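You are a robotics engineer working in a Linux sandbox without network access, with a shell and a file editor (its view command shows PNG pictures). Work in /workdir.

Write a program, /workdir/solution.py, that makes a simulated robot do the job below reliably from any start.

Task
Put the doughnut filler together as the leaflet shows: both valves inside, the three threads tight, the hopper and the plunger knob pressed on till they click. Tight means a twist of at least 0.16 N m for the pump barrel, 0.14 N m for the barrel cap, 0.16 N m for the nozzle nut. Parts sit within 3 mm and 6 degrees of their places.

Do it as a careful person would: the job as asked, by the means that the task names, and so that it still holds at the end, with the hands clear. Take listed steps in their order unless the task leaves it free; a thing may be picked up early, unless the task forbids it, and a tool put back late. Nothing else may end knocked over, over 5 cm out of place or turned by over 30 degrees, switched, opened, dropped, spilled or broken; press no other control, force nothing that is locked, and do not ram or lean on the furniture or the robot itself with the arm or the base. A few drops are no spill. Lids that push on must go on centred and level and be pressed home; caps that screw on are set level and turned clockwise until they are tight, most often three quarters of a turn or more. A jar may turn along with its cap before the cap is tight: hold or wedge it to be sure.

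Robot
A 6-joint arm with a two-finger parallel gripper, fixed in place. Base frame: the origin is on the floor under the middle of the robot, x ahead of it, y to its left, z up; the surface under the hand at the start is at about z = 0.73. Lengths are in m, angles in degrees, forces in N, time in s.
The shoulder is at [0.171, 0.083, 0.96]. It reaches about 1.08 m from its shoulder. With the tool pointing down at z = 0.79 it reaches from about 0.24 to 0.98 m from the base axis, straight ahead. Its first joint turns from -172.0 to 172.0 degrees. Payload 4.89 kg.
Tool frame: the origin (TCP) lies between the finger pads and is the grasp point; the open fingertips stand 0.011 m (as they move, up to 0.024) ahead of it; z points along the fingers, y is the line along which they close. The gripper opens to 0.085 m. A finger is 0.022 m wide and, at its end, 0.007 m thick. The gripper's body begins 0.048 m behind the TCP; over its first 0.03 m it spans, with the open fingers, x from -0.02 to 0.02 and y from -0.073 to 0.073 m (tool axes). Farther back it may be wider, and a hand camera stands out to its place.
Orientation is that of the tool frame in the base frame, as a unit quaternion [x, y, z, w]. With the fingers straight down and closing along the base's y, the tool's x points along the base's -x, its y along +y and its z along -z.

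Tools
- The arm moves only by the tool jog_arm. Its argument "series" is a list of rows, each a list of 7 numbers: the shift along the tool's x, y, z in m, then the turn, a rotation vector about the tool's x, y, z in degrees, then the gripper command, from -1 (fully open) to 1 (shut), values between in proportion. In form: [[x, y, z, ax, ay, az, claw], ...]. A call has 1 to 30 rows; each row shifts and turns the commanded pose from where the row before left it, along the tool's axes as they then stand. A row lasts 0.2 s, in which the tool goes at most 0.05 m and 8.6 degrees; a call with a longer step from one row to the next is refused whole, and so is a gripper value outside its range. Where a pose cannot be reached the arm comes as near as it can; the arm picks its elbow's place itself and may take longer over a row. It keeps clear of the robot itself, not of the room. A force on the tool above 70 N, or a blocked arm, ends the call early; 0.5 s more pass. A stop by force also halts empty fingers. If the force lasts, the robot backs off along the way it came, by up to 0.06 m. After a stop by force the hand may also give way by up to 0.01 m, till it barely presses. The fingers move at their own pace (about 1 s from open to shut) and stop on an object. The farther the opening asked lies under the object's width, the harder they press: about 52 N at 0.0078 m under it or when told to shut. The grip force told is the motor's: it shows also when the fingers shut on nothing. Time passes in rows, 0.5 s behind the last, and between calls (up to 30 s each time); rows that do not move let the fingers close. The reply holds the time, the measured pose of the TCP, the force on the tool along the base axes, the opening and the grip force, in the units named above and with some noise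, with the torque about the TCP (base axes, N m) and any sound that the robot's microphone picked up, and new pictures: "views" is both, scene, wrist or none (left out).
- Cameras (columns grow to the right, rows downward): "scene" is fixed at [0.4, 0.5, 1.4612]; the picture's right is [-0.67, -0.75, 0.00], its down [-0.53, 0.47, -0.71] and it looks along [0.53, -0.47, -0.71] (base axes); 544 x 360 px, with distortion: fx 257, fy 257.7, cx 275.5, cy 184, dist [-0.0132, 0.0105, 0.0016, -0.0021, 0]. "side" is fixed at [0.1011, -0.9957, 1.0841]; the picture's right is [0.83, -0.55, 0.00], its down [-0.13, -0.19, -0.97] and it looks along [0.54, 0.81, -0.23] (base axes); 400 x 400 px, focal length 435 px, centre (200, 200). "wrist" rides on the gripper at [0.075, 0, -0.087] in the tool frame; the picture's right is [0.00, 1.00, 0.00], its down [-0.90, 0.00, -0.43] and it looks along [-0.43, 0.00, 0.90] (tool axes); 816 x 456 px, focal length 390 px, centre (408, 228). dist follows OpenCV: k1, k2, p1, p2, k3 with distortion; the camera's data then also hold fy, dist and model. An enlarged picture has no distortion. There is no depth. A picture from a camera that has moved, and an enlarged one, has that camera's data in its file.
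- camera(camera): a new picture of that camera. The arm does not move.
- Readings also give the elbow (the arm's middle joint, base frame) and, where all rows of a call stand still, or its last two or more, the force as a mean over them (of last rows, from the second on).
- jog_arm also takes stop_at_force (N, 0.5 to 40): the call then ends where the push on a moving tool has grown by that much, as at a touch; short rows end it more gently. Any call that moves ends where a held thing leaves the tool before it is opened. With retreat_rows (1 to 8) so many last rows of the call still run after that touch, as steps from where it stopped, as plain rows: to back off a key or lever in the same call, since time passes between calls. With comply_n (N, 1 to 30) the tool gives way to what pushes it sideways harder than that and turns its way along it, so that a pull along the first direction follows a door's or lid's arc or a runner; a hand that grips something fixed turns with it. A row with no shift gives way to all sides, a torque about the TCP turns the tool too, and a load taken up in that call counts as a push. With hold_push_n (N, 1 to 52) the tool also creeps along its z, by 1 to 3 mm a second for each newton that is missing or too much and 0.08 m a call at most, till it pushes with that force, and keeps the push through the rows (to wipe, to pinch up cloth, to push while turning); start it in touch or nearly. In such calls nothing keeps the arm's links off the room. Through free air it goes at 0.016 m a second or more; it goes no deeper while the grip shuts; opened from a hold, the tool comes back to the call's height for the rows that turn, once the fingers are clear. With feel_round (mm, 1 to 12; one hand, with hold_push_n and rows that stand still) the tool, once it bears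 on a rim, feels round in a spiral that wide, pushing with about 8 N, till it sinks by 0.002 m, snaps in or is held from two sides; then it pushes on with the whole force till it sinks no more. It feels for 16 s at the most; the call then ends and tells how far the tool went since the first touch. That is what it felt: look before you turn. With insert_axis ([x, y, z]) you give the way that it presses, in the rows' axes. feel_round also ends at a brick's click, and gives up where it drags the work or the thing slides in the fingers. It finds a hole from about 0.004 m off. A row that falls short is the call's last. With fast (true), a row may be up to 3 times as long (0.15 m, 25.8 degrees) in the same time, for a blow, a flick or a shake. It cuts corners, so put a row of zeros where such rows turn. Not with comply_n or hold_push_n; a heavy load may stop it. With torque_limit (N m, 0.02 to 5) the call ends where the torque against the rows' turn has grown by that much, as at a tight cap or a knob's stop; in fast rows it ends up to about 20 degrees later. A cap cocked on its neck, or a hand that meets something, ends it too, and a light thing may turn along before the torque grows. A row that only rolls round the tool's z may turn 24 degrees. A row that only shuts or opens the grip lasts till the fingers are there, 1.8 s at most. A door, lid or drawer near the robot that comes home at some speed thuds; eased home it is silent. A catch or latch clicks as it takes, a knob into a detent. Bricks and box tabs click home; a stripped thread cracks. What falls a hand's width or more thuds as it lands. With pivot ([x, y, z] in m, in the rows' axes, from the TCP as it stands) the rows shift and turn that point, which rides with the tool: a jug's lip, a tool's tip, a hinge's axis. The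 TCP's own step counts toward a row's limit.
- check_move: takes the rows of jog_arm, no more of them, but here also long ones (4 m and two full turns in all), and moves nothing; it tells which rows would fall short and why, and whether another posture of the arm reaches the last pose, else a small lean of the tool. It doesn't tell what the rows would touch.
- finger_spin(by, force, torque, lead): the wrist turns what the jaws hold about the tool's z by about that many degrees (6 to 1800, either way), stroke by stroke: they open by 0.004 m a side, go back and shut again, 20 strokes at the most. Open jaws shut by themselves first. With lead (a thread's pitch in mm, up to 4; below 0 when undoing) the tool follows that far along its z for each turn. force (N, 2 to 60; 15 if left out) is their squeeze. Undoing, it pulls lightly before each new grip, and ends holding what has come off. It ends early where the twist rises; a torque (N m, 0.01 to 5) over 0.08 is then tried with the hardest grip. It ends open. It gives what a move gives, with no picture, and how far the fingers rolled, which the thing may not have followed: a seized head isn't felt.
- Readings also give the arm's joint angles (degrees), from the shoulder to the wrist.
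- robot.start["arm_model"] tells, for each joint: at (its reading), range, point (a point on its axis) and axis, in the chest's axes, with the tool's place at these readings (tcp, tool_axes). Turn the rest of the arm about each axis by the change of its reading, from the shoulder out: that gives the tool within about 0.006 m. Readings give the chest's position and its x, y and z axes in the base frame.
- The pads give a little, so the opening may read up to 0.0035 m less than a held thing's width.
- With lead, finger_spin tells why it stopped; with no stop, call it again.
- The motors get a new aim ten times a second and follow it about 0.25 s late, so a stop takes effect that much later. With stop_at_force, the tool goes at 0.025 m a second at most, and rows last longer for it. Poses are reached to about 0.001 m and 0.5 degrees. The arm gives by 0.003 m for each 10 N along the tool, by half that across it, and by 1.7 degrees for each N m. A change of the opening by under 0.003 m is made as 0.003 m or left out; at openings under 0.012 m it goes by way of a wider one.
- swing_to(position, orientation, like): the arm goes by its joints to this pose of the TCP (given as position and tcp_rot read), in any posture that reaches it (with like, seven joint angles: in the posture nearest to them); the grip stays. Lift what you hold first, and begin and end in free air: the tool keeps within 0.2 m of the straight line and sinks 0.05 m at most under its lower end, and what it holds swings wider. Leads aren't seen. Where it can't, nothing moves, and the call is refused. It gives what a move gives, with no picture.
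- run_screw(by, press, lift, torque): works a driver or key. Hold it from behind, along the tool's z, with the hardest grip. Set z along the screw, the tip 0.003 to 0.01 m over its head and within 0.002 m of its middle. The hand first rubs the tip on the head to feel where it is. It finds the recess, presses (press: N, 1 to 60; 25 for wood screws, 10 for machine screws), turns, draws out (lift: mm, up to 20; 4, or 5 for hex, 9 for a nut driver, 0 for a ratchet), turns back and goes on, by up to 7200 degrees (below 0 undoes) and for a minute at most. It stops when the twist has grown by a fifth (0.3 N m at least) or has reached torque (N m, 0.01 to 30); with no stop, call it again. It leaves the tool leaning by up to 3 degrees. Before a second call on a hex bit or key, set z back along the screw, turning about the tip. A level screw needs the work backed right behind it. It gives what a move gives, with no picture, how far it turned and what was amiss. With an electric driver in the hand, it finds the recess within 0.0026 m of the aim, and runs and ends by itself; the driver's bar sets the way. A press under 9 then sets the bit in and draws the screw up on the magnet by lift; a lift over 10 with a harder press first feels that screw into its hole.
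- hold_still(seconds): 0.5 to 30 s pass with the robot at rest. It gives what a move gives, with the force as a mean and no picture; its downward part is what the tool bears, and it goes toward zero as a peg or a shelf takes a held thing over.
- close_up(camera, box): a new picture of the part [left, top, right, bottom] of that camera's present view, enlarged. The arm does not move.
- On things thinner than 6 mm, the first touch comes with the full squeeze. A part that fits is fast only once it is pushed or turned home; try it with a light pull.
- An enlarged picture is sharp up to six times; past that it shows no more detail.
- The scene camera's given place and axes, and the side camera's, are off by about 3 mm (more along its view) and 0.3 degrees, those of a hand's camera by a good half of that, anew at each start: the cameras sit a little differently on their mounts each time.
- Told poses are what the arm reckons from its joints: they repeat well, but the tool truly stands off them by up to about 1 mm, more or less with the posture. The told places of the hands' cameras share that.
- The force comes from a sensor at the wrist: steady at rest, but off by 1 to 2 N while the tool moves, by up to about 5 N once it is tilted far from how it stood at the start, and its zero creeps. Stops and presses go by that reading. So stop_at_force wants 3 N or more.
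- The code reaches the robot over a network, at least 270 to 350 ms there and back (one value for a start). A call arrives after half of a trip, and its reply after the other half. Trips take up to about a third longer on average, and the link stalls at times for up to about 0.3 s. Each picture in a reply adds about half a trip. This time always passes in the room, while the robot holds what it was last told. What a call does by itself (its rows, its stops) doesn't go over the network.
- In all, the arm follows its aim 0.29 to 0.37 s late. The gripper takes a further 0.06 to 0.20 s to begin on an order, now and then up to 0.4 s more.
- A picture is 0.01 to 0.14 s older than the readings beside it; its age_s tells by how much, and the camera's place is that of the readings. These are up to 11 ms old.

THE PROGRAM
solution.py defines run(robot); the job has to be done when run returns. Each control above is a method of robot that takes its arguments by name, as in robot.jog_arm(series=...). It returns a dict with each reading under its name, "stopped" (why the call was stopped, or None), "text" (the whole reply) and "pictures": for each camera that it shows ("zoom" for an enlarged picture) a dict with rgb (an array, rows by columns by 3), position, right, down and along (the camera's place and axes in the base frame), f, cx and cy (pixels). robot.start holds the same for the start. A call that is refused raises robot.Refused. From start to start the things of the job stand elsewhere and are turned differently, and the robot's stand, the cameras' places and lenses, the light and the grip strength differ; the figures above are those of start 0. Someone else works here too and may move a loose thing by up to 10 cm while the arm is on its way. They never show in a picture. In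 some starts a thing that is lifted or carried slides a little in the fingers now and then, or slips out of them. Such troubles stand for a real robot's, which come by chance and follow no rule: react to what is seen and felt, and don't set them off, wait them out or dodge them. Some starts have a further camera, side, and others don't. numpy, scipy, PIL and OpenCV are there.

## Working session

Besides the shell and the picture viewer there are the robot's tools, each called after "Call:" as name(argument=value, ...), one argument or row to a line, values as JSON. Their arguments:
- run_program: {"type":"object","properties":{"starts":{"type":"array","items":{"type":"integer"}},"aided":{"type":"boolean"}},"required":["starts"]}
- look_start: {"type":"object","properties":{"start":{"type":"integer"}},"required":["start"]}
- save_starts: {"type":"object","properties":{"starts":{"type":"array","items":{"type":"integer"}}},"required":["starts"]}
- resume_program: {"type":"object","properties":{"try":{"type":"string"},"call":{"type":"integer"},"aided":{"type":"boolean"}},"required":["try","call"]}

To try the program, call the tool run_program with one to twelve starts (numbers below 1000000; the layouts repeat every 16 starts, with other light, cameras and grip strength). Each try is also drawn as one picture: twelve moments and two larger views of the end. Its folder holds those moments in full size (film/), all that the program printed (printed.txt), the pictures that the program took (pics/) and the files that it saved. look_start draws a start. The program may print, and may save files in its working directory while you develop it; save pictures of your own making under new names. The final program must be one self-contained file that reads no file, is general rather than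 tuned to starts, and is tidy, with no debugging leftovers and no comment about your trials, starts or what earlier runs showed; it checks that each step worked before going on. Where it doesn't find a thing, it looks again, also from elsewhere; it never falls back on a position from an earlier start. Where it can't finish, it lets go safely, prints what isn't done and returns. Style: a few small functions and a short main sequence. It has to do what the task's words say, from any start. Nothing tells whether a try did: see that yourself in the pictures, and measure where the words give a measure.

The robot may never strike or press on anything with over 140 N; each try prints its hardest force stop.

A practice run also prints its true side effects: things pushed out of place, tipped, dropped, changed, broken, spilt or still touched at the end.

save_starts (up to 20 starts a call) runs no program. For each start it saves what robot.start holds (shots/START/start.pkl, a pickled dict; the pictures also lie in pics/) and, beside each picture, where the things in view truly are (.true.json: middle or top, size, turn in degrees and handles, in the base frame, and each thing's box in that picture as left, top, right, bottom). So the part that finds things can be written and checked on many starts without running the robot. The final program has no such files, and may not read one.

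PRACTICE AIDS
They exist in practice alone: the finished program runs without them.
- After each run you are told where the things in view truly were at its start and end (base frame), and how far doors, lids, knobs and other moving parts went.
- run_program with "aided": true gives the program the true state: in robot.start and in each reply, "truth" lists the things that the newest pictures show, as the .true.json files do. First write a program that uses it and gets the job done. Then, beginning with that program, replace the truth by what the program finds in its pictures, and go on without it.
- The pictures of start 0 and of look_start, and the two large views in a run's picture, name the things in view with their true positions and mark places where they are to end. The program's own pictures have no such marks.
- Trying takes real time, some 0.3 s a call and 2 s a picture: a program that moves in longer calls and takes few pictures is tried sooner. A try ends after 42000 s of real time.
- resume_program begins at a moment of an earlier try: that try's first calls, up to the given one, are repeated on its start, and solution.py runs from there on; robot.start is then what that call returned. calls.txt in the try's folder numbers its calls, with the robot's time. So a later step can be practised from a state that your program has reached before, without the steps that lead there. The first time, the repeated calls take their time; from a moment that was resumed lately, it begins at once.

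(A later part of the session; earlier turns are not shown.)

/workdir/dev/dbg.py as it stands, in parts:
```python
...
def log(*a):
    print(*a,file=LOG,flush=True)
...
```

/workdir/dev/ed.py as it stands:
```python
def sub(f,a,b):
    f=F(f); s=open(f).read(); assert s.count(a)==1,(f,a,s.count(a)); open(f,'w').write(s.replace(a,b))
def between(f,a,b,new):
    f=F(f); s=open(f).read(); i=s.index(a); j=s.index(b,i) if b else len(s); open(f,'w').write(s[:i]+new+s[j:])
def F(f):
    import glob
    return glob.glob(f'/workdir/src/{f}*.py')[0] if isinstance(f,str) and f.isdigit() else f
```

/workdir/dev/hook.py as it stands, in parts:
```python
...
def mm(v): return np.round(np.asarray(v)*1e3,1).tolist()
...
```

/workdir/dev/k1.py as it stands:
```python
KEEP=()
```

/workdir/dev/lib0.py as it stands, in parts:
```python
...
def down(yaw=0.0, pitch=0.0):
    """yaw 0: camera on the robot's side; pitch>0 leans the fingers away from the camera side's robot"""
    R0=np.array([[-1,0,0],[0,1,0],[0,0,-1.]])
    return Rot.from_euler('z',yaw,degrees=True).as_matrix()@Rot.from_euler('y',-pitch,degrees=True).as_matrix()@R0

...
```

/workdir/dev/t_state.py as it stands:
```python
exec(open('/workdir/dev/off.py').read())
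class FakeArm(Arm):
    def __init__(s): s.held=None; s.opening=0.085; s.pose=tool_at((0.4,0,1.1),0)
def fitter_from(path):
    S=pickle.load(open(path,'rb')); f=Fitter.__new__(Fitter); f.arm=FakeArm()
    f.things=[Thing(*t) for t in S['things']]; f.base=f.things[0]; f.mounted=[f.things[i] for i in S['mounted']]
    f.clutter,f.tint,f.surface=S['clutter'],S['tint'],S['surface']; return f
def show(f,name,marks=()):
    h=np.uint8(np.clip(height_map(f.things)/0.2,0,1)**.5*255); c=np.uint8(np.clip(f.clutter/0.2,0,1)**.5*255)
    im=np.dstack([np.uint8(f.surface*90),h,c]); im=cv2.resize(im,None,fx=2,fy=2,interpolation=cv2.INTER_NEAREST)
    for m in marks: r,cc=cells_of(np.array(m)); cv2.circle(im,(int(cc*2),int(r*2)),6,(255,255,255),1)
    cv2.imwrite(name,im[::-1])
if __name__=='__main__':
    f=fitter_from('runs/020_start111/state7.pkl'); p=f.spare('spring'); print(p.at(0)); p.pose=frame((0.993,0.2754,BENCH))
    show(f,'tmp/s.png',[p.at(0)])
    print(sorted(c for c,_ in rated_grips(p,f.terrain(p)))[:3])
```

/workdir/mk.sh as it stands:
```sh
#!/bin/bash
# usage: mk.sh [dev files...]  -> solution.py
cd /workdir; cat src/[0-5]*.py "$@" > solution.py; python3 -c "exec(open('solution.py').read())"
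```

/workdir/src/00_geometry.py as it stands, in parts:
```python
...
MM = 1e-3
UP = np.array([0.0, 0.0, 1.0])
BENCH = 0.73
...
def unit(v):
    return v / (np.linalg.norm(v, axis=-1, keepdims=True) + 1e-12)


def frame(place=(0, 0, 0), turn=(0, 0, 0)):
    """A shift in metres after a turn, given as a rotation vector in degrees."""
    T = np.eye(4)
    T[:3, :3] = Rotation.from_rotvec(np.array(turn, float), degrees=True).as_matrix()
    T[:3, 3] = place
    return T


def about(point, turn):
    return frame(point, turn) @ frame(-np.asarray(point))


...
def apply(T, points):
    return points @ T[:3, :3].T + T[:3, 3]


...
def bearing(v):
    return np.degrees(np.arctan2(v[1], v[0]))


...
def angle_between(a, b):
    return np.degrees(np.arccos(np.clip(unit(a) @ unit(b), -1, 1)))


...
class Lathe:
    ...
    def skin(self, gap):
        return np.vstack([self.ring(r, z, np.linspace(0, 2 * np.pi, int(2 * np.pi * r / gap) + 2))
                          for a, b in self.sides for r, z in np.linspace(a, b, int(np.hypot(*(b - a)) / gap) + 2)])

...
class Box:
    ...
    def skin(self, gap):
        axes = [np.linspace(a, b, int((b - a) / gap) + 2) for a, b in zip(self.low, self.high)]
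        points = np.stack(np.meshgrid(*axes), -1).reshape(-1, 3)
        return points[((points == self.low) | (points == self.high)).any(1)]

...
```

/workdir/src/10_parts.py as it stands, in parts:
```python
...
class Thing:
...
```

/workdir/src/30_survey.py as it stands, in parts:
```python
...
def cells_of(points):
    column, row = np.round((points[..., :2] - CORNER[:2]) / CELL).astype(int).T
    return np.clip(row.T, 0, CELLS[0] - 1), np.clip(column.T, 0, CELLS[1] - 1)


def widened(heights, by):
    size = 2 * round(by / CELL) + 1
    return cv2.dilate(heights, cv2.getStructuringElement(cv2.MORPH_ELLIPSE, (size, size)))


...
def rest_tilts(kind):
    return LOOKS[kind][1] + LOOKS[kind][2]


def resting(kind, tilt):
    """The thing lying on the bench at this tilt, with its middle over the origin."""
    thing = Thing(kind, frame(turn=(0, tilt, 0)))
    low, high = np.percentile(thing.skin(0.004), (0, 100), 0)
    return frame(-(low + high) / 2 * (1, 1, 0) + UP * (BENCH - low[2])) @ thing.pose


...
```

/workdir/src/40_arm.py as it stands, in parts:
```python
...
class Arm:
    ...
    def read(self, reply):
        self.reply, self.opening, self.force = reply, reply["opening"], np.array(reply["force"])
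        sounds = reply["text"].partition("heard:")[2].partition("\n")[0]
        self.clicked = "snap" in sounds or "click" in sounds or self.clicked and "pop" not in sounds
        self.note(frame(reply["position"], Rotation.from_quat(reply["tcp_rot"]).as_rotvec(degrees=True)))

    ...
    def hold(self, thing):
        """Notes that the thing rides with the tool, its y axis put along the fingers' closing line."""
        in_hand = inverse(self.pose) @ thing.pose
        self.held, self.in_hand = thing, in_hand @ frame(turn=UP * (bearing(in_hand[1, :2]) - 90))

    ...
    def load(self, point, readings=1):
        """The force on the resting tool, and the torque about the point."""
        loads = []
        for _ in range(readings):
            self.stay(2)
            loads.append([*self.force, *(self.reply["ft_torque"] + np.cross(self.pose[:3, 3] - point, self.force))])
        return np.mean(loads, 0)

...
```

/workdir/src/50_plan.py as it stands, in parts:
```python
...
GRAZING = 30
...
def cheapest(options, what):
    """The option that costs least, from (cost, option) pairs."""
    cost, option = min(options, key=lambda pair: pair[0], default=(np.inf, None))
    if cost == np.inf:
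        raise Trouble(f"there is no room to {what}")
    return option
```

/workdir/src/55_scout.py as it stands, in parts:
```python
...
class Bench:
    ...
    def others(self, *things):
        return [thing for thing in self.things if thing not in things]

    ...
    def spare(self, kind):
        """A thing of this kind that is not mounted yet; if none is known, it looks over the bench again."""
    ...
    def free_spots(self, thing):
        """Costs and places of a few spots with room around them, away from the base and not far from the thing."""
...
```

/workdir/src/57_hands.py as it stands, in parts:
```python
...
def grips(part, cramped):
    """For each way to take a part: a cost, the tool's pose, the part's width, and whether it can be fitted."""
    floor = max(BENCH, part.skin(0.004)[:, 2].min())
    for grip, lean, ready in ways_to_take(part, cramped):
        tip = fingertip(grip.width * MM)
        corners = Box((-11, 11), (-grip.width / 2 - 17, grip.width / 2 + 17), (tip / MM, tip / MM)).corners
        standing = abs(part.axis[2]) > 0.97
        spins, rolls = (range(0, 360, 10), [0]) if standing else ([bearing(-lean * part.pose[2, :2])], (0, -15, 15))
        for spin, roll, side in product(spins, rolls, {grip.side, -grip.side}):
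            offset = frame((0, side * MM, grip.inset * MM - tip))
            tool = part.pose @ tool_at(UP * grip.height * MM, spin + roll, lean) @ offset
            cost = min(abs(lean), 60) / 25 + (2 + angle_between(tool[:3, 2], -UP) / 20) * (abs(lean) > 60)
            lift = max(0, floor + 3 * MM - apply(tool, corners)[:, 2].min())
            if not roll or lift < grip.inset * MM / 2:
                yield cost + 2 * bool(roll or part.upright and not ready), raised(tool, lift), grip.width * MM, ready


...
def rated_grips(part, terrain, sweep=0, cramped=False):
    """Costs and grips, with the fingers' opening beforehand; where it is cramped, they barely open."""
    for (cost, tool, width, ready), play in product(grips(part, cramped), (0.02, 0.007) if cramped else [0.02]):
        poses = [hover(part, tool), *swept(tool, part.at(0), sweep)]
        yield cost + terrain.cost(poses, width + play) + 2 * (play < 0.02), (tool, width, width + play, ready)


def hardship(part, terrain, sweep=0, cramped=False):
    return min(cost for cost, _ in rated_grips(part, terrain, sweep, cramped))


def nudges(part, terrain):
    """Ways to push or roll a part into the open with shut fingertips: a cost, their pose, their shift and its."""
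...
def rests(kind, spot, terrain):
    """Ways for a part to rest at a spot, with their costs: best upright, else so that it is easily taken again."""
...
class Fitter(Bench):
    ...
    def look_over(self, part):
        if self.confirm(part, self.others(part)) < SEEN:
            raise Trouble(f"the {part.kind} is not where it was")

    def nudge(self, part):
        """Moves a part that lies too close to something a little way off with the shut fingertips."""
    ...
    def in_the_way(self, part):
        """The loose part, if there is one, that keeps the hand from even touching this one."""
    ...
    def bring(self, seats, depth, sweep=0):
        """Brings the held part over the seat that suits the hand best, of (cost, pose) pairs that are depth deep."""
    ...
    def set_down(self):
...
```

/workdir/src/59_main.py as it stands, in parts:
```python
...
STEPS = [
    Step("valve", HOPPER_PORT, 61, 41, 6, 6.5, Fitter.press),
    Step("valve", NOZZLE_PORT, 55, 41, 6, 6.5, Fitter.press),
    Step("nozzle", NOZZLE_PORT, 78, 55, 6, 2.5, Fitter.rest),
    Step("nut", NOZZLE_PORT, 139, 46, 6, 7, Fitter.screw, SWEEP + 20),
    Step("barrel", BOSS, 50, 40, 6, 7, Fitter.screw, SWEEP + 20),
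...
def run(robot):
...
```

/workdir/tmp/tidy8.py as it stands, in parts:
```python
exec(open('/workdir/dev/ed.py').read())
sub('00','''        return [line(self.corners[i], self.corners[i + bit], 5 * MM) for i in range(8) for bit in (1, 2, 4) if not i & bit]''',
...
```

```bash
cd /workdir; cat > dev/t_loop.py <<'EOF'
# offline: the regrip loop for fallen parts, with errors after each set-down.  usage: t_loop.py N seed [kinds]
import sys,time
N=int(sys.argv[1]); SEED=int(sys.argv[2]); ONLY=sys.argv[3:]; __name__='x'
exec(open('/workdir/dev/t_state.py').read())
rng=np.random.default_rng(SEED); seen=set(); stats={}
class Chosen(Exception): pass
def travel(self,goal,clearance=0): raise Chosen(goal,sys._getframe(1).f_locals['seat'])
Fitter.travel=travel
def jitter(part):
    t=round(angle_between(UP,part.axis))
    if t%180: part.pose=frame(np.r_[rng.normal(0,.002,2),0])@about(part.middle,UP*rng.normal(0,4))@about(part.middle,unit(np.cross(UP,part.axis))*rng.normal(0.7,1.3))@part.pose
def loop(f,part,step):
    txt=''
    for k in range(8):
        jitter(part); terrain=f.terrain(part)
        try:
            cr=hardship(part,terrain)>GRAZING
            tool,width,opening,ready=cheapest(rated_grips(part,terrain,0,cr),'take')
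            txt+=f' T{angle_between(UP,part.axis):.0f}L{angle_between(-part.axis,tool[:3,2]):.0f}'
            f.arm.pose=tool; f.arm.hold(part); f.arm.opening=width
            if ready: f.bring([(0,frame(f.base.at(step.seat,step.x),UP*y)) for y in range(0,360,10)],(step.entry-step.seat)*MM,step.sweep)
            else: f.set_down()
        except Chosen as c:
            part.pose=c.args[1]
            if ready: return k,txt
        except Trouble as e: return ('first' if not k and 'take' in str(e) else 'trouble'),txt+' '+str(e)
        finally: f.arm.held=None
    return 'loop',txt
for d in sorted(glob.glob('runs/0[123][0-9]_start*/state0.pkl'),reverse=True):
    s=int(d.split('start')[1].split('/')[0])%16
    if s in seen or s%2!=SEED%2: continue
    seen.add(s); f=fitter_from(d)
    for step in STEPS:
        part=next((t for t in f.others(*f.mounted) if t.kind==step.kind),None)
        if part is None: continue
        terrain=f.terrain(part); p0=part.middle; goal=f.base.at(0,step.x); n=0
        for _ in range(N*8 if not ONLY or step.kind in ONLY else 0):
            tilt=rng.choice([t for t in rest_tilts(part.kind) if t]); yaw=rng.uniform(0,360)
            at=(p0+(goal-p0)*rng.uniform(0,.9))*(1,1,0)+np.r_[rng.normal(0,.05,2),0]
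            rest=frame(turn=UP*yaw)@resting(part.kind,tilt); skin=Thing(part.kind,rest).skin(0.003)
            if not (terrain.near[cells_of(skin+at)]<=skin[:,2]-BENCH+0.001).all() or widened(f.surface,0.03)[cells_of(at)]<0.5: continue
            part.pose=frame(at)@rest; r,txt=loop(f,part,step); n+=1
            stats.setdefault((part.kind,int(tilt)),[]).append(r)
            if isinstance(r,str) and r!='first' or not isinstance(r,str) and r>3: print(s,part.kind,r,txt,flush=True)
            if n>=N: break
        part.pose=frame(f.base.at(step.seat,step.x)); f.mounted.append(part)
for k in sorted(stats): print(k,' '.join(str(r)[0] for r in stats[k]))
EOF
time (timeout 560 python3 dev/t_loop.py 1 0 > tmp/a.txt 2>&1 & timeout 560 python3 dev/t_loop.py 1 1 > tmp/b.txt 2>&1; wait); cat tmp/a.txt tmp/b.txt
```

```text
14 lid loop  T180L130 T149L130 T148L130 T146L130 T150L130 T147L130 T151L130 T147L130
12 lid loop  T149L110 T148L130 T148L130 T148L130 T150L130 T148L130 T151L130 T149L130
10 lid loop  T180L130 T150L130 T148L130 T149L130 T148L130 T150L130 T148L130 T152L130
15 lid loop  T180L130 T149L130 T151L130 T149L130 T148L130 T148L130 T148L130 T150L130
13 lid loop  T180L130 T149L130 T150L130 T150L130 T149L130 T149L130 T148L130 T148L130
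11 lid loop  T180L130 T151L130 T146L130 T149L130 T148L130 T145L130 T148L130 T148L130
real	9m20.013s
user	18m30.550s
sys	0m1.567s
```

```bash
cd /workdir; grep -n "def rests" -A10 src/57*; grep -n "def set_down" -A10 src/57*; grep -n "def ways_to_take" -A14 src/57*; pgrep -af t_loop
```

```text
85:def rests(kind, spot, terrain):
86-    """Ways for a part to rest at a spot, with their costs: best upright, else so that it is easily taken again."""
87-    for tilt in rest_tilts(kind):
88-        for yaw in range(0, 360, 20):
89-            pose = frame(spot - UP * BENCH, UP * yaw) @ resting(kind, tilt)
90-            cost = tilt and tilt / 5 + 2 * hardship(Thing(kind, pose), terrain)
91-            yield from ((cost, pose @ frame(turn=UP * spin)) for spin in (0, 180))
92-
93-
94-def swept(pose, point, sweep):
95-    return [about(point, -UP * turn) @ pose for turn in range(0, sweep + 1, 20)]
219:    def set_down(self):
220-        part = self.arm.held
221-        seats = [(cost + far, pose) for far, spot in self.free_spots(part)
222-                 for cost, pose in rests(part.kind, spot, self.terrain())]
223-        seat = self.bring(seats, 0.004)[0]
224-        self.lower(seat, 0.004, 5)
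225-        self.release()
226-        part.pose = seat
227-
228-    def release(self):
229-        """Takes the load off, lets go and draws the fingers back."""
22:def ways_to_take(part, cramped):
23-    """Grips and their leans, and whether the part can be fitted when held like that."""
24-    usual, hopper = GRIPS[part.kind], part.kind == "hopper"
25-    if part.upright or hopper:
26-        yield from ((usual, lean, True) for lean in usual.leans)
27-    if part.upright and not hopper:
28-        yield from ((usual, lean, False) for lean in ((40, 55, 0, -20, 20) if cramped else (40, 55)))
29-    if not part.upright:
30-        leans = (75, -75, 90, -90, 110, -110, 130) + (() if hopper else (40, 50, -55))
31-        yield from ((LYING_GRIPS[part.kind], lean, False) for lean in leans)
32-        yield from ((grip, lean, False) for grip in grips_along(part.kind) for lean in (90, -90) if cramped)
33-
34-
35-def grips(part, cramped):
36-    """For each way to take a part: a cost, the tool's pose, the part's width, and whether it can be fitted."""
```

```bash
cd /workdir; python3 - <<'EOF'
exec(open('/workdir/dev/ed.py').read())
sub('57','(40, 50, -55))','(40, 50, -55, -65))')
between('57','def rests','def swept','''def rests(part, spot, terrain):
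    """Costs and ways for a part to rest at a spot: best upright, else another way round and easy to take again."""
    for tilt, yaw in product(rest_tilts(part.kind), range(0, 360, 20)):
        pose, steeper = (frame(spot - UP * BENCH, UP * yaw) @ resting(part.kind, t) for t in (tilt, tilt + 3))
        unchanged = angle_between(part.axis, pose[:3, 2]) < 30
        cost = tilt and tilt / 5 + 2 * hardship(Thing(part.kind, steeper), terrain) + 5 * unchanged
        yield from ((cost, pose @ frame(turn=UP * spin)) for spin in (0, 180))


''')
sub('57','''        part = self.arm.held
        seats = [(cost + far, pose) for far, spot in self.free_spots(part)
                 for cost, pose in rests(part.kind, spot, self.terrain())]
''','''        part, terrain = self.arm.held, self.terrain()
        seats = [(cost + far, pose) for far, spot in self.free_spots(part) for cost, pose in rests(part, spot, terrain)]
''')
EOF
sed -i 's/rests(part.kind, spot/rests(part, spot/' dev/t_plan.py
cat > tmp/prof.py <<'EOF'
__name__='x'
exec(open('/workdir/dev/t_state.py').read())
import cProfile,pstats
f=fitter_from('runs/037_start154/state1.pkl'); p=f.spare('valve'); T=f.terrain(p); p.pose=frame((.748,.172,0),UP*180)@resting('valve',105)
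spot=next(f.free_spots(p))[1]
cProfile.run('R=list(rests(p,spot,T))','tmp/prof'); pstats.Stats('tmp/prof').sort_stats('cumtime').print_stats(14)
print([(round(bearing(q[:3,2])),round(float(c),1)) for c,q in R[36::2]])
EOF
python3 tmp/prof.py | tail -24 | cut -c1-420
```

```text
         322598 function calls (321088 primitive calls) in 0.337 seconds

   Ordered by: cumulative time
   List reduced from 227 to 14 due to restriction <14>

   ncalls  tottime  percall  cumtime  percall filename:lineno(function)
        1    0.000    0.000    0.337    0.337 {built-in method builtins.exec}
        1    0.000    0.000    0.337    0.337 <string>:1(<module>)
       73    0.000    0.000    0.337    0.005 <string>:1073(rests)
       18    0.000    0.000    0.325    0.018 <string>:1052(hardship)
   728/18    0.000    0.000    0.325    0.018 {built-in method builtins.min}
      216    0.000    0.000    0.325    0.002 <string>:1053(<genexpr>)
      216    0.001    0.000    0.324    0.002 <string>:1045(rated_grips)
      198    0.001    0.000    0.268    0.001 <string>:797(cost)
      439    0.001    0.000    0.211    0.000 <string>:800(<lambda>)
     1317    0.001    0.000    0.210    0.000 <string>:800(<genexpr>)
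      878    0.014    0.000    0.210    0.000 <string>:791(room)
     1274    0.013    0.000    0.165    0.000 <string>:656(wrist_links)
     1274    0.030    0.000    0.114    0.000 <string>:642(posture)
     1756    0.027    0.000    0.056    0.000 <string>:465(cells_of)


[(0, 29.8), (20, 29.8), (40, 29.8), (60, 30.0), (80, 26.2), (100, 26.5), (120, 26.6), (140, 26.6), (160, 32.8), (180, 34.8), (-160, 34.8), (-140, 29.8), (-120, 29.9), (-100, 26.6), (-80, 30.3), (-60, 30.0), (-40, 29.9), (-20, 29.8)]
```

```bash
cd /workdir; python3 - <<'EOF'
exec(open('/workdir/dev/ed.py').read())
sub('57','(abs(lean) > 60)','(abs(lean) > 70)')
EOF
python3 tmp/prof.py | tail -1; K="valve nozzle nut barrel piston cap spring knob hopper"; (nohup python3 dev/t_loop.py 1 0 $K > tmp/a.txt 2>&1 &) ; (nohup python3 dev/t_loop.py 1 1 $K > tmp/b.txt 2>&1 &) ; sleep 1; grep -v "^   fit\|~\|turn" runs/037_start158/log.txt | sed -n 16,40p | cut -c1-170; grep -h -A8 "find lid 0.29" runs/0*_start*/log.txt | cut -c1-170
```

```text
[(0, 29.8), (20, 29.8), (40, 29.8), (60, 27.9), (80, 26.2), (100, 26.3), (120, 26.2), (140, 25.8), (160, 30.5), (180, 30.4), (-160, 30.4), (-140, 25.7), (-120, 26.1), (-100, 26.2), (-80, 30.3), (-60, 30.0), (-40, 29.9), (-20, 29.8)]
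  find barrel 0.31 ([553.8, -332.8, 748.4], 92.0) 18
STOCK mount [0.4, -1.5, 0.8] [-0.18, 0.22, 0.01]
STATE 0 time 181.0
 grasp valve t206 z46.6 F[0.4, -0.2, -0.1] w12.0/52 inhand [-1.0, -0.5, 47.1] lean 0.0
  !! insert stopped in row 9: the held thing left the tool; the commanded pose is now the measured one
CHECK valve False 40.5 tilt 0.2 t233 z126.8 F[0.0, -0.1, 0.2] w85.2/0
  find valve 0.56 ([676.2, -213.9, 758.0], 0.0) 4
 grasp valve t299 z57.3 F[-0.6, -0.5, 0.5] w12.0/52 inhand [4.5, -0.6, 47.5] lean 10.0
 lower gap 2.3 off [0.9, -0.9] tilt 0.0 t317 z90.8 F[1.4, -1.2, -1.5] w12.0/52
 push 12  t321 z88.5 F[-0.3, -0.6, 12.7] w12.0/51 foot 41.0 mean force: [0.11, -0.73, 10.84]
 push 20  t324 z88.4 F[-1.8, 0.2, 19.4] w12.0/51 foot 40.9 mean force: [-1.25, 0.29, 19.16]
CHECK valve True 0.6 tilt 0.6 t350 z126.9 F[-0.2, -0.8, 0.4] w84.7/0
STATE 1 time 349.6
 grasp valve t372 z46.6 F[0.0, -0.4, 0.6] w12.0/51 inhand [0.3, -0.5, 46.6] lean 0.0
 lower gap 3.5 off [0.3, -0.5] tilt 0.0 t393 z91.2 F[0.7, -0.7, -0.7] w12.0/51
 push 12  t396 z89.0 F[-0.5, -1.3, 11.5] w12.0/52 foot 42.4 mean force: [-0.28, -1.0, 10.53]
 push 20  t400 z87.5 F[-1.2, 2.3, 21.0] w12.0/52 foot 40.9 mean force: [-1.22, 1.18, 19.01]
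 push 28  t403 z87.4 F[-2.7, 2.7, 27.9] w12.0/51 foot 40.8 mean force: [-2.54, 2.91, 27.23]
CHECK valve True 1.5 tilt 0.5 t428 z127.9 F[-0.2, -0.8, 0.1] w85.2/0
STATE 2 time 427.9
 grasp nozzle t454 z71.1 F[0.1, -0.4, 0.3] w7.7/52 inhand [0.0, -0.6, 71.0] lean 0.0
 lower gap 0.0 off [0.3, -0.3] tilt 0.0 t477 z126.1 F[0.2, -0.9, 0.6] w7.7/52
CHECK nozzle True 0.9 tilt 0.8 t496 z189.6 F[0.0, -0.8, -0.2] w84.7/0
STATE 3 time 495.9
 grasp nut t517 z28.4 F[1.0, 0.7, 0.8] w41.3/50 inhand [-7.5, -0.9, 27.9] lean 30.0
  find lid 0.29 ([601.3, 68.5, 749.1], 172.0) 4
   fit#190 lid confirm 0.26 at [601.0, 69.2, 748.8] moved 0.9 tilt 174.3 colour True
  find lid 0.29 ([601.1, 72.3, 750.8], 164.0) 3
   fit#191 lid confirm 0.56 at [600.9, 77.7, 758.8] moved 9.7 tilt 16.9 colour True
   fit#192 lid confirm 0.71 at [600.9, 77.7, 758.5] moved 0.3 tilt 16.9 colour True
   fit#193 lid grasp 0.67 moved [-0.2, 0.4, 0.1] 0.7 tilt 16.8 z 12.4
   fit#194 lid grasp 0.59 moved [-0.6, 0.7, 0.0] 0.0 tilt 16.9 z 12.0
 grasp lid t3784 z53.6 F[0.3, -0.3, -1.2] w25.9/46 inhand [16.5, 0.5, 38.2] lean 23.0
   fit#195 lid check_held 0.6 moved [0.0, -0.0, 0.0] 0.0 tilt 16.9 z 41.5
   fit#196 lid check_held 0.58 moved [-0.1, 0.0, 0.0] 0.0 tilt 0.3 z 25.8
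    ~ t3814 z41.1 F[-0.2, -0.1, 1.0] w25.9/47 stopped in row 6: F
```

```bash
cd /workdir; for i in $(seq 56); do pgrep -f t_loop.py >/dev/null || break; sleep 10; done; cat tmp/a.txt tmp/b.txt; pgrep -f t_loop.py | wc -l
```

```text
2
```

```bash
cd /workdir; for i in $(seq 57); do pgrep -f t_loop.py >/dev/null || break; sleep 10; done; cat tmp/a.txt tmp/b.txt; pgrep -f t_loop.py | wc -l
```

```text
('barrel', 90) 2 1 2 1 1 2 1
('cap', 90) 1 1 1 2
('cap', 180) 2 2 2 2
('hopper', 84) 0
('hopper', 180) 1
('knob', 90) 2 1 2 2
('knob', 180) 2 2 2 2
('nozzle', 99) 1 1 2 1 1 2 2 1
('nut', 90) 2 2 1 1 2
('nut', 180) 2 2 2
('piston', 94) 2 2 1 1 1 1 2
('spring', 90) 1 1 1 1 2 1 1 2
('valve', 103) 1 1 2 1 f 2 2 1 1 2 1 1 2 1 2
('barrel', 90) 2 2 1 1 1 1 1 1
('cap', 90) 2 2 1 1 1 1 1
('cap', 180) 2
('hopper', 84) 0 1 0 0
('hopper', 180) 1
('knob', 64) 1
('knob', 90) 1 1 1
('knob', 180) 2 2 2 2
('nozzle', 99) 2 1 2 2 2 2 1 1
('nut', 90) 2 1 2 2
('nut', 180) 2 2 2 2
('piston', 94) 1 1 1 1 2 1 2
('spring', 90) 1 1 2 1 1 2 f 1
('valve', 103) 2 2 1 f 2 2 2 2 2 2 1 1 2 f 2 2
0
```

```bash
cd /workdir; cat > dev/t_nudge.py <<'EOF'
# offline: small parts rolled up against something; do ideal nudges free them?  usage: gen N | run [k of 2]
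import sys,time
ARGS=sys.argv[1:]; __name__='x'
exec(open('/workdir/dev/t_state.py').read())
def scene(d,n):
    f=fitter_from(d)
    for step in STEPS[:n]:
        part=f.spare(step.kind); part.pose=frame(f.base.at(step.seat,step.x)); f.mounted.append(part)
    return f,f.spare(STEPS[n].kind)
if ARGS[0]=='gen':
    rng=np.random.default_rng(5); seen=set(); BAD=[]; total=0
    for d in sorted(glob.glob('runs/03[67]_start*/state0.pkl')):
        for n in (0,1,2,5,7):
            f,part=scene(d,n); terrain=f.terrain(part); p0=part.middle; goal=f.base.at(0,STEPS[n].x)
            for _ in range(int(ARGS[1])):
                tilt=rest_tilts(part.kind)[1]; yaw=rng.uniform(0,360)
                at=(p0+(goal-p0)*rng.uniform(0,.9))*(1,1,0)+np.r_[rng.normal(0,.04,2),0]
                rest=frame(turn=UP*yaw)@resting(part.kind,tilt); skin=Thing(part.kind,rest).skin(0.003)
                way=apply(frame(turn=UP*(yaw+90*rng.choice([-1,1])+rng.normal(0,25))),np.array([1.,0,0]))
                free=lambda at:(terrain.heights[cells_of(skin+at)]<=skin[:,2]-BENCH+0.001).all()
                if not free(at): continue
                for k in range(int(rng.uniform(0,.1)/.001)):
                    if not free(at+way*.001): break
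                    at=at+way*.001
                if widened(f.surface,0.03)[cells_of(at)]<0.5: continue
                part.pose=frame(at)@rest; total+=1
                if hardship(part,terrain,cramped=True)==np.inf: BAD.append((d,n,part.pose))
    print(len(BAD),'of',total); pickle.dump(BAD,open('tmp/bad.pkl','wb'))
else:
    out=[]
    for i,(d,n,pose) in enumerate(pickle.load(open('tmp/bad.pkl','rb'))):
        if i%2!=int(ARGS[1]): continue
        f,part=scene(d,n); part.pose=pose; txt=''; terrain=f.terrain(part); res='X'
        if f.in_the_way(part): res='moveoff'
        else:
          for k in range(6):
            try: touch,stroke,shift=cheapest(nudges(part,terrain),'')
            except Trouble: res='unreachable'; break
            txt+='P' if np.linalg.norm(shift)>.02 else 'r'
            for _ in range(10):
                skin=part.skin(.003)+shift/10
                if (terrain.heights[cells_of(skin)]>skin[:,2]-BENCH+0.001).mean()>0.01: break
                part.pose=frame(shift/10)@part.pose
            if hardship(part,terrain,cramped=True)<np.inf: res='ok'; break
        out.append(f'{i}:{part.kind[:3]}:{txt}:{res}')
    print(' '.join(out)); print({r:sum(o.endswith(':'+r) for o in out) for r in('ok','X','moveoff','unreachable')})
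EOF
time python3 dev/t_nudge.py gen 12; time (timeout 400 python3 dev/t_nudge.py run 0 > tmp/a.txt 2>&1 & timeout 400 python3 dev/t_nudge.py run 1 > tmp/b.txt 2>&1; wait); cat tmp/a.txt tmp/b.txt
```

```text
45 of 415
0:spr::unreachable 2:val:r:ok 4:val:r:ok 6:val:rP:ok 8:spr:rP:ok 10:val:r:ok 12:val:P:ok 14:spr:r:ok 16:val:rP:ok 18:val:P:ok 20:pis:rr:ok 22:spr:rr:ok 24:val:rr:ok 26:val:P:ok 28:val:r:ok 30:val:r:ok 32:val:rr:ok 34:val:r:ok 36:val:rr:ok 38:val:rrrrrr:X 40:val:PPrrrr:X 42:spr:rr:ok 44:spr::moveoff
{'ok': 19, 'X': 2, 'moveoff': 1, 'unreachable': 1}
1:spr:r:ok 3:val:rPP:ok 5:noz:rr:ok 7:spr:P:ok 9:val:rr:ok 11:spr:r:ok 13:val:P:ok 15:val:r:ok 17:val:rr:ok 19:val::moveoff 21:spr:r:ok 23:val:r:ok 25:val:rP:ok 27:val::moveoff 29:val:rr:ok 31:noz:rr:ok 33:val:r:ok 35:val:PPPPPP:X 37:val:rrrrrr:X 39:val:rrr:ok 41:spr:r:ok 43:spr:P:ok
{'ok': 18, 'X': 2, 'moveoff': 2, 'unreachable': 0}
real	0m24.164s
user	0m24.258s
sys	0m0.092s

real	0m6.842s
user	0m12.816s
sys	0m0.093s
```

```bash
cd /workdir; cat dev/r1.py dev/r2.py; awk '$2>265 && $2<275' runs/037_start154/calls.txt
```

```text
# resume after a drop: the part's place is taken from the log, then it is looked over
CASES={(0.529,-0.253):(120,5,(0.581,-0.369)),(0.571,-0.237):(122,1,(0.757,-0.314)),(0.634,-0.118):(124,5,(0.69,-0.41)),(0.579,-0.228):(130,0,(0.476,-0.006))}
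def run(robot):
    s,n,xy=CASE
    S=pickle.load(open(f'/workdir/runs/{s}/state{n}.pkl','rb'))
    if 'pictures' not in robot.start or 'wrist' not in robot.start['pictures']:
        robot.start['pictures']=robot.camera(camera='wrist')['pictures']
    fitter=Fitter(robot); load_state(fitter,S)
    step=STEPS[n]; part=fitter.spare(step.kind); part.pose=frame((*xy,BENCH))
    try:
        fitter.find_again(part)
        mount(fitter, step)
    except (Trouble, robot.Refused) as trouble:
        fitter.let_go()
        print(f"Stopped: {trouble}.")
CASE=('033_start136',0,(0.649,-0.168))
123 268.9 s jog_arm
124 270.1 s jog_arm
125 270.4 s close_up
126 272.5 s jog_arm
```

```bash
cd /workdir; cat > dev/r2.py <<'EOF'
CASE=('037_start154',1,(0.669,-0.062))
# force one push on the valve, and later on the nozzle and the nut
_nudges=nudges; PUSHED=set(); _take_up=Fitter.take_up
def take_up(self,part):
    global nudges
    if part.kind not in PUSHED:
        PUSHED.add(part.kind); nudges=lambda p,t:[o for o in _nudges(p,t) if np.linalg.norm(o[1][2])>0.02]
        p0=part.middle; self.nudge(part); log('PUSH planned',mm(part.middle-p0)); nudges=_nudges
        self.look_over(part); log('PUSH real',mm(part.middle-p0))
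    return _take_up(self,part)
Fitter.take_up=take_up
_m=mount
def mount(f,step):
    _m(f,step); _m(f,STEPS[2]); f.take_up(f.spare('nut')); f.set_down()
EOF
./mk.sh dev/hook.py dev/dbg.py dev/k1.py dev/r1.py dev/r2.py
```

```text
(no output)
```

Call:
resume_program(
  try="037_start154",
  call=124,
)

```text
start 154: the program ran to its end; ended at 736 s after 222 calls; force stops 0; side effects: none; picture: runs/038_start154/film.png
truly, at the start (base frame, m): filler base middle [0.571, -0.237, 0.76], turned -90.0 degrees; valve middle [0.463, 0.021, 0.748], turned 104.0 degrees; valve middle [0.669, -0.062, 0.748], turned -112.0 degrees; piston middle [0.704, -0.376, 0.791], turned -113.0 degrees; return spring middle [0.568, -0.489, 0.745], turned -139.0 degrees; filling nozzle middle [0.402, -0.233, 0.772], turned 16.0 degrees; hopper lid middle [0.348, 0.143, 0.747], turned -99.0 degrees; pump barrel middle [0.691, -0.228, 0.749], turned 143.0 degrees; barrel cap middle [0.779, -0.555, 0.738], turned 105.0 degrees; plunger knob middle [0.465, -0.346, 0.744], turned 178.0 degrees; nozzle nut middle [0.66, -0.464, 0.738], turned -10.0 degrees; hopper middle [0.437, -0.071, 0.77], turned -12.0 degrees; draining board middle [0.598, 0.04, 0.739], turned -90.0 degrees
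truly, at the end (base frame, m): filler base middle [0.571, -0.237, 0.76], turned -90.0 degrees; valve middle [0.571, -0.161, 0.789], turned 15.0 degrees; valve middle [0.571, -0.321, 0.789], turned -95.0 degrees; piston middle [0.704, -0.376, 0.791], turned -113.0 degrees; return spring middle [0.568, -0.489, 0.745], turned -139.0 degrees; filling nozzle middle [0.571, -0.321, 0.827], turned 40.0 degrees; hopper lid middle [0.348, 0.143, 0.747], turned -99.0 degrees; pump barrel middle [0.691, -0.228, 0.749], turned 143.0 degrees; barrel cap middle [0.779, -0.555, 0.738], turned 105.0 degrees; plunger knob middle [0.465, -0.346, 0.744], turned 178.0 degrees; nozzle nut middle [0.484, -0.459, 0.738], turned 50.0 degrees; hopper middle [0.437, -0.071, 0.77], turned -12.0 degrees; order ticket middle [0.548, -0.618, 0.769], turned -90.0 degrees; ticket holder middle [0.548, -0.618, 0.742], turned -90.0 degrees; piston holder middle [0.704, -0.376, 0.741], turned -113.0 degrees; sealed chocolate doughnut middle [0.521, -0.731, 0.77], turned -90.0 degrees
```

```bash
cd /workdir; grep -v "~\|check_held" runs/038_start154/log.txt | cut -c1-150
```

```text
  find valve 0.49 ([707.9, -145.4, 739.1], 108.0) 4
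   fit#1 valve confirm 0.55 at [707.9, -145.5, 739.2] moved 0.1 tilt 104.1 colour True
   fit#2 valve confirm 0.55 at [708.1, -145.4, 739.4] moved 0.4 tilt 104.3 colour True
 dragged valve [690.7, -121.0, 739.4] t356 z71.5 F[-0.2, 0.8, -0.6] w0.0/44
PUSH planned [-17.4, 24.4, 0.0]
   fit#3 valve confirm 0.5 at [694.1, -118.6, 739.5] moved 4.1 tilt 103.3 colour True
PUSH real [-14.0, 26.8, 0.1]
   fit#4 valve grasp 0.77 moved [0.3, -0.2, -0.9] 2.0 tilt 101.4 z 12.8
   fit#5 valve grasp 0.6 moved [0.9, 0.6, -0.0] 0.0 tilt 101.5 z 13.2
 grasp valve t393 z28.6 F[-1.0, -1.5, 3.0] w12.0/54 inhand [-21.8, 0.1, 35.5] lean 37.0
 lower gap 2.4 off [-0.1, -0.5] tilt 0.0 t418 z37.3 F[0.1, -2.0, -2.2] w12.0/54
   fit#8 valve confirm 0.67 at [587.3, 192.8, 748.0] moved 1.4 tilt 0.0 colour True
   fit#9 valve grasp 0.63 moved [0.2, 0.1, 0.0] 0.0 tilt 0.0 z 0.0
   fit#10 valve grasp 0.6 moved [0.6, 0.1, -0.0] 0.0 tilt 0.1 z -0.2
 grasp valve t459 z47.2 F[-0.8, 0.3, -0.2] w12.0/54 inhand [-0.6, -0.1, 47.4] lean 0.0
   fit#12 base insert 0.79 moved [-0.6, 0.2, -0.2] 0.0 tilt 0.0 z -0.2
 lower gap 3.8 off [0.8, -0.2] tilt 0.0 t482 z92.2 F[-0.3, 0.3, 0.3] w12.0/54
 push 12  t486 z89.9 F[0.5, 0.8, 11.6] w12.0/54 foot 42.5 mean force: [0.73, 0.88, 10.63]
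 push 20  t489 z88.3 F[-1.9, 0.2, 20.6] w12.0/54 foot 40.9 mean force: [-1.26, 0.2, 18.92]
 push 28  t492 z88.3 F[-3.3, 1.5, 28.1] w12.0/54 foot 40.9 mean force: [-3.09, 1.24, 27.2]
   fit#12 base check 0.75 moved [0.1, -0.3, 0.0] 0.0 tilt 0.0 z 0.0
   fit#13 valve check 0.72 moved [-0.7, -0.0, 0.7] 0.1 tilt 0.1 z 41.7
   fit#14 valve check 0.72 moved [-0.7, 0.0, -4.1] 0.1 tilt 0.1 z 41.8
CHECK valve True 0.7 tilt 0.1 t517 z127.3 F[-0.6, 0.1, -0.1] w85.2/0
STATE 2 time 517.0
 dragged nozzle [374.5, -246.8, 772.0] t558 z132.9 F[-0.3, 1.0, -1.2] w0.0/43
PUSH planned [-26.2, -14.5, 0.0]
   fit#15 nozzle confirm 0.69 at [375.4, -246.8, 772.0] moved 0.9 tilt 0.0 colour True
PUSH real [-25.3, -14.5, 0.0]
   fit#16 nozzle grasp 0.74 moved [0.3, -0.4, 0.0] 0.0 tilt 0.0 z 0.0
   fit#17 nozzle grasp 0.7 moved [0.4, -0.1, -0.0] 0.0 tilt 0.0 z 0.1
 grasp nozzle t596 z71.4 F[-0.2, 0.7, 0.7] w7.6/53 inhand [-0.1, 0.5, 71.3] lean 0.0
   fit#19 base insert 0.75 moved [0.1, 0.3, -0.5] 0.0 tilt 0.0 z -0.5
 lower gap 0.2 off [0.5, -0.9] tilt 0.0 t619 z126.5 F[-0.8, 0.5, 0.6] w7.6/54
   fit#19 base check 0.71 moved [-0.6, 0.3, 0.0] 0.0 tilt 0.1 z 0.0
   fit#20 nozzle check 0.65 moved [-0.1, -0.7, 1.2] 0.3 tilt 0.3 z 56.2
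CHECK nozzle True 1.2 tilt 0.3 t638 z189.7 F[-0.5, 0.3, -0.3] w84.8/0
STATE 3 time 637.8
 dragged nut [676.9, -486.4, 738.0] t662 z65.2 F[0.0, 0.6, -0.6] w0.0/43
PUSH planned [17.4, -24.4, 0.0]
   fit#21 nut confirm 0.77 at [677.0, -487.5, 738.0] moved 1.2 tilt 0.0 colour True
PUSH real [17.5, -25.6, 0.0]
   fit#22 nut grasp 0.82 moved [0.5, 0.1, 0.0] 0.0 tilt 0.0 z 0.0
   fit#23 nut grasp 0.82 moved [0.3, -0.2, 0.0] 0.0 tilt 0.1 z 0.2
 grasp nut t698 z27.5 F[0.6, 1.1, 0.6] w41.2/54 inhand [-7.2, 0.5, 27.3] lean 30.0
 lower gap 0.0 off [0.2, -0.4] tilt 0.0 t731 z27.3 F[-0.2, 0.9, -1.6] w41.2/53
```

```bash
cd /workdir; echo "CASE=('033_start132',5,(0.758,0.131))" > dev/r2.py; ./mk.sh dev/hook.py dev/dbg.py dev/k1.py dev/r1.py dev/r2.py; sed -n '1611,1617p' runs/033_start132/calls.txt
```

```text
1611 3428.9 s jog_arm
1612 3429.3 s close_up
1613 3434.9 s jog_arm
1614 3436.1 s jog_arm
1615 3436.4 s close_up
1616 3439.7 s jog_arm
1617 3446.8 s jog_arm
```

Call:
resume_program(
  try="033_start132",
  call=1614,
)

```text
start 132: the program ran to its end; ended at 3735 s after 144 calls; force stops 0; side effects: none; picture: runs/039_start132/film.png
truly, at the start (base frame, m): filler base middle [0.706, 0.179, 0.76], turned 1.0 degrees; valve middle [0.562, 0.496, 0.748], turned 148.0 degrees; valve middle [0.513, 0.227, 0.748], turned -25.0 degrees; piston middle [0.756, 0.012, 0.791], turned -104.0 degrees; return spring middle [0.767, -0.148, 0.745], turned 63.0 degrees; filling nozzle middle [0.79, -0.088, 0.772], turned 175.0 degrees; hopper lid middle [0.454, 0.526, 0.747], turned 29.0 degrees; pump barrel middle [0.447, -0.058, 0.749], turned 100.0 degrees; barrel cap middle [0.586, 0.052, 0.738], turned 161.0 degrees; plunger knob middle [0.828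, 0.059, 0.744], turned -172.0 degrees; nozzle nut middle [0.663, 0.02, 0.738], turned 91.0 degrees; hopper middle [0.79, 0.513, 0.775], turned 166.0 degrees; piston holder middle [0.756, 0.012, 0.741], turned -104.0 degrees; order ticket middle [0.648, -0.218, 0.769], turned -90.0 degrees; ticket holder middle [0.648, -0.218, 0.742], turned -90.0 degrees; leaflet middle [0.967, 0.215, 0.863], turned -90.0 degrees
truly, at the end (base frame, m): filler base middle [0.705, 0.179, 0.76], turned 1.0 degrees; valve middle [0.789, 0.182, 0.789], turned 155.0 degrees; valve middle [0.63, 0.177, 0.789], turned 157.0 degrees; piston middle [0.718, 0.179, 0.838], turned 176.0 degrees; return spring middle [0.767, -0.148, 0.745], turned 63.0 degrees; filling nozzle middle [0.789, 0.181, 0.827], turned -175.0 degrees; hopper lid middle [0.412, 0.594, 0.747], turned 30.0 degrees; pump barrel middle [0.717, 0.179, 0.808], turned -102.0 degrees; barrel cap middle [0.586, 0.052, 0.738], turned 161.0 degrees; plunger knob middle [0.828, 0.059, 0.744], turned -172.0 degrees; nozzle nut middle [0.789, 0.181, 0.784], turned 93.0 degrees; hopper middle [0.79, 0.513, 0.775], turned 166.0 degrees; leaflet middle [0.967, 0.215, 0.863], turned -90.0 degrees; piston holder middle [0.756, 0.012, 0.741], turned -104.0 degrees; draining board middle [0.725, 0.402, 0.739], turned -76.0 degrees
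```

```bash
cd /workdir; grep -v "~\|check_held" runs/039_start132/log.txt | cut -c1-150 | head -30; grep -n "lid\|!!\|DROP\|STATE" runs/033_start132/log.txt | cut -c1-150 | head -50
```

```text
  find piston 0.43 ([757.9, 132.8, 765.6], 63.0) 4
   fit#1 piston confirm 0.62 at [758.0, 132.4, 766.3] moved 0.8 tilt 63.4 colour True
   fit#2 piston confirm 0.63 at [758.2, 132.6, 766.2] moved 0.3 tilt 63.9 colour True
   fit#3 piston grasp 0.6 moved [0.3, 0.3, 1.0] 1.1 tilt 64.8 z 11.9
   fit#4 piston grasp 0.66 moved [-0.4, -0.2, -0.0] 0.0 tilt 64.7 z 12.0
 grasp piston t3544 z51.6 F[1.0, 0.2, 0.8] w9.9/47 inhand [53.0, 0.4, 31.3] lean 17.0
 lower gap 4.1 off [-0.4, -0.3] tilt 94.0 t3566 z26.7 F[1.0, 1.5, 0.5] w9.9/47
   fit#8 piston confirm 0.3 at [456.4, 214.2, 739.0] moved 0.7 tilt 97.1 colour True
   fit#9 piston grasp 0.29 moved [-0.1, 0.6, -0.6] 0.4 tilt 96.8 z 15.5
   fit#10 piston grasp 0.65 moved [0.5, 0.6, -0.0] 0.0 tilt 96.8 z 15.5
 grasp piston t3608 z25.6 F[1.4, 2.1, 0.7] w9.9/46 inhand [28.8, 0.9, 62.0] lean 57.0
 lower gap 2.3 off [-0.8, 0.1] tilt 0.0 t3632 z68.2 F[1.7, 0.3, 1.6] w9.9/47
   fit#13 piston confirm 0.71 at [456.3, 213.7, 787.5] moved 0.4 tilt 0.0 colour True
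   fit#14 piston grasp 0.69 moved [-0.2, -0.1, 0.0] 0.0 tilt 0.0 z 0.0
   fit#15 piston grasp 0.67 moved [0.4, -0.2, 0.0] 0.0 tilt 0.1 z 0.3
 grasp piston t3674 z120.5 F[1.7, 0.7, 0.8] w9.9/47 inhand [0.2, 0.9, 120.2] lean 0.0
   fit#17 base insert 0.7 moved [-0.4, 0.6, -0.2] 0.0 tilt 0.1 z -0.2
   fit#18 barrel insert 0.72 moved [0.6, -0.3, 0.0] 0.0 tilt 0.2 z 40.1
 lower gap 0.4 off [2.0, 0.5] tilt 0.0 t3703 z170.6 F[-2.7, -0.2, 18.6] w9.9/46
 push 12  t3706 z170.5 F[1.0, -0.2, 12.1] w9.9/46 foot 50.3 mean force: [-0.41, 0.11, 11.99]
 push 20  t3709 z170.5 F[-1.0, 0.8, 18.3] w9.9/47 foot 50.3 mean force: [-1.73, 0.0, 18.58]
   fit#18 base check 0.65 moved [0.6, 0.2, -0.0] 0.0 tilt 0.1 z -0.0
   fit#19 piston check 0.68 moved [0.3, -0.3, 0.6] 0.5 tilt 0.6 z 50.6
   fit#20 piston check 0.68 moved [0.3, -0.3, -4.3] 0.5 tilt 0.5 z 50.7
   fit#21 piston check 0.67 moved [0.3, -0.3, -9.2] 0.5 tilt 0.6 z 50.8
   fit#22 piston check 0.5 moved [0.3, -0.1, -2.8] 0.7 tilt 0.7 z 62.2
   fit#23 piston check 0.48 moved [0.4, 0.2, -3.5] 0.8 tilt 0.8 z 66.5
   fit#24 piston check 0.45 moved [0.5, 0.2, -4.4] 0.7 tilt 0.8 z 70.6
   fit#25 piston check 0.4 moved [0.6, -0.0, -2.0] 0.6 tilt 0.7 z 78.0
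   fit#26 piston check 0.37 moved [0.7, -0.1, 0.2] 0.6 tilt 0.7 z 85.2
5:  find lid 0.39 ([450.7, 527.7, 747.0], 0.0) 18
21:STATE 0 time 204.7
27:  DROP valve [630.9, 177.0, 99.0] tilt 0.0 base-rel [-86.7, -0.3]
28:  !! insert test drop
67:  !! grasp the valve is not where it was
93:  !! fetch the valve is not where it was
113:  !! fetch the valve slipped out
125:  !! insert stopped in row 11: the held thing left the tool; the commanded pose is now the measured one
156:STATE 1 time 1709.0
162:  DROP valve [686.5, 369.5, 54.5] tilt 0.0 base-rel [-24.8, 190.1]
163:  !! insert test drop
196:STATE 2 time 1993.1
202:  DROP nozzle [793.8, 152.4, 138.3] tilt 0.0 base-rel [75.3, -29.5]
203:  !! insert test drop
237:STATE 3 time 2289.7
243:  DROP nut [678.5, 35.4, 69.7] tilt 19.0 base-rel [-43.4, -142.9]
244:  !! insert test drop
300:STATE 4 time 2878.2
315:  DROP barrel [665.2, 77.0, 71.7] tilt 0.0 base-rel [-55.4, -101.0]
316:  !! insert test drop
366:STATE 5 time 3385.1
373:  DROP piston [733.0, 126.0, 190.7] tilt 0.0 base-rel [14.8, -54.2]
374:  !! insert test drop
397:  !! drag_out there is no room to reach the piston
399:  !! grasp there is no room to take the piston
440:  !! fetch the piston is not where it was
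469:  !! drag_out there is no room to reach the piston
471:  !! grasp there is no room to take the piston
514:  !! fetch the piston is not where it was
544:  !! grasp the fingers missed the piston
585:  !! fetch the piston is not where it was
612:  !! drag_out there is no room to reach the piston
614:  !! grasp there is no room to take the piston
```

View /workdir/runs/033_start132/film.png

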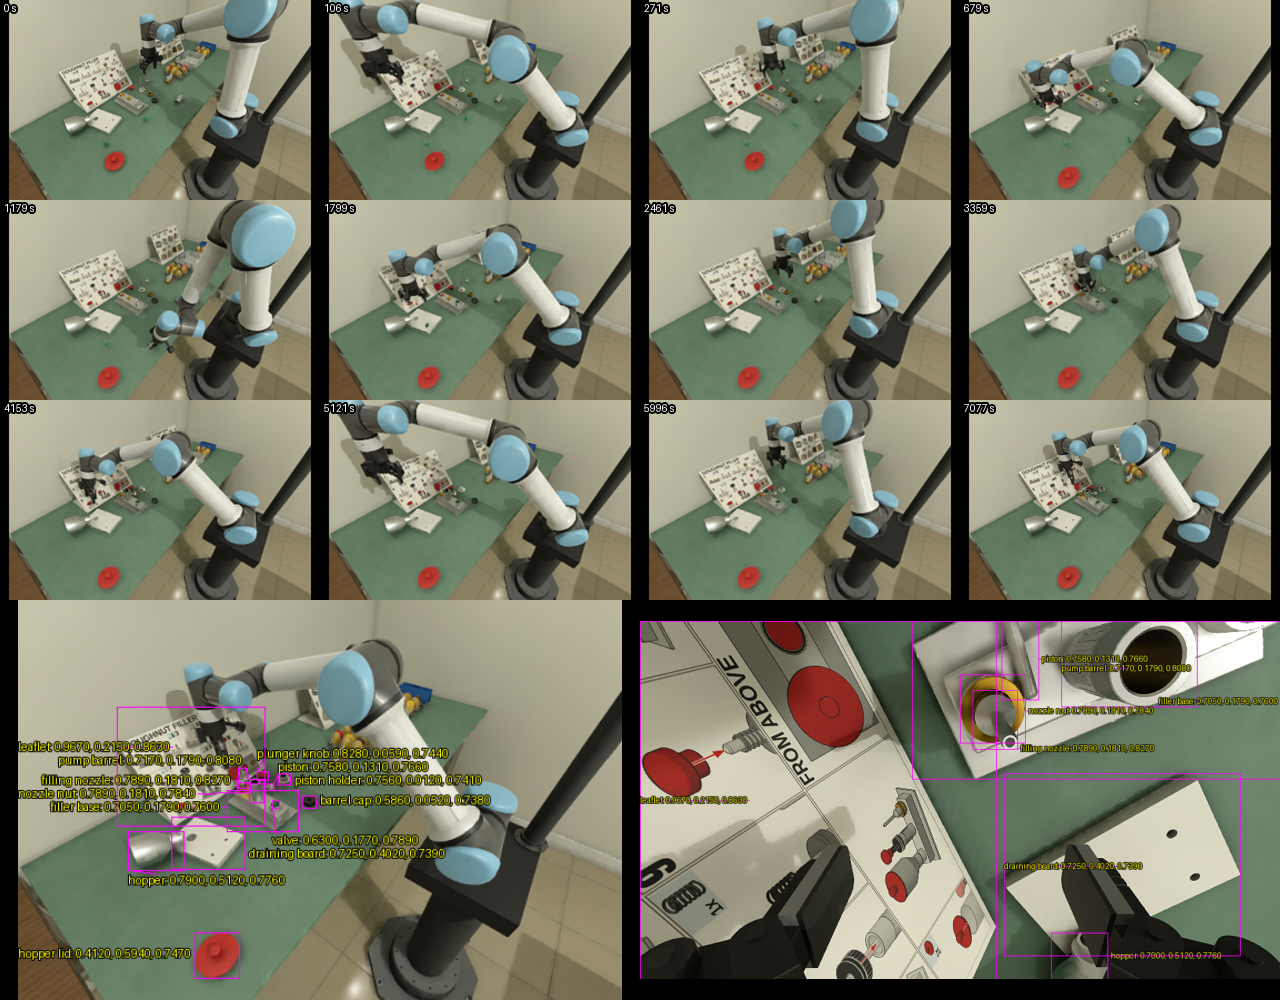

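```bash
cd /workdir; ls runs/039_start132/*.jpg | sed -n 7,11p; python3 - <<'EOF'
import cv2,glob,numpy as np
fs=sorted(glob.glob('/workdir/runs/039_start132/o00[89]*.jpg'))+sorted(glob.glob('/workdir/runs/039_start132/o010*.jpg'))
ims=[cv2.resize(cv2.imread(f),(640,358)) for f in fs]; ims+= [ims[0]*0]*(4-len(ims))
cv2.imwrite('/workdir/tmp/p.png',np.vstack([np.hstack(ims[:2]),np.hstack(ims[2:4])]))
EOF
```

```text
runs/039_start132/o007_piston_check_held.jpg
runs/039_start132/o008_piston_confirm.jpg
runs/039_start132/o009_piston_grasp.jpg
runs/039_start132/o010_piston_grasp.jpg
runs/039_start132/o011_piston_check_held.jpg
```

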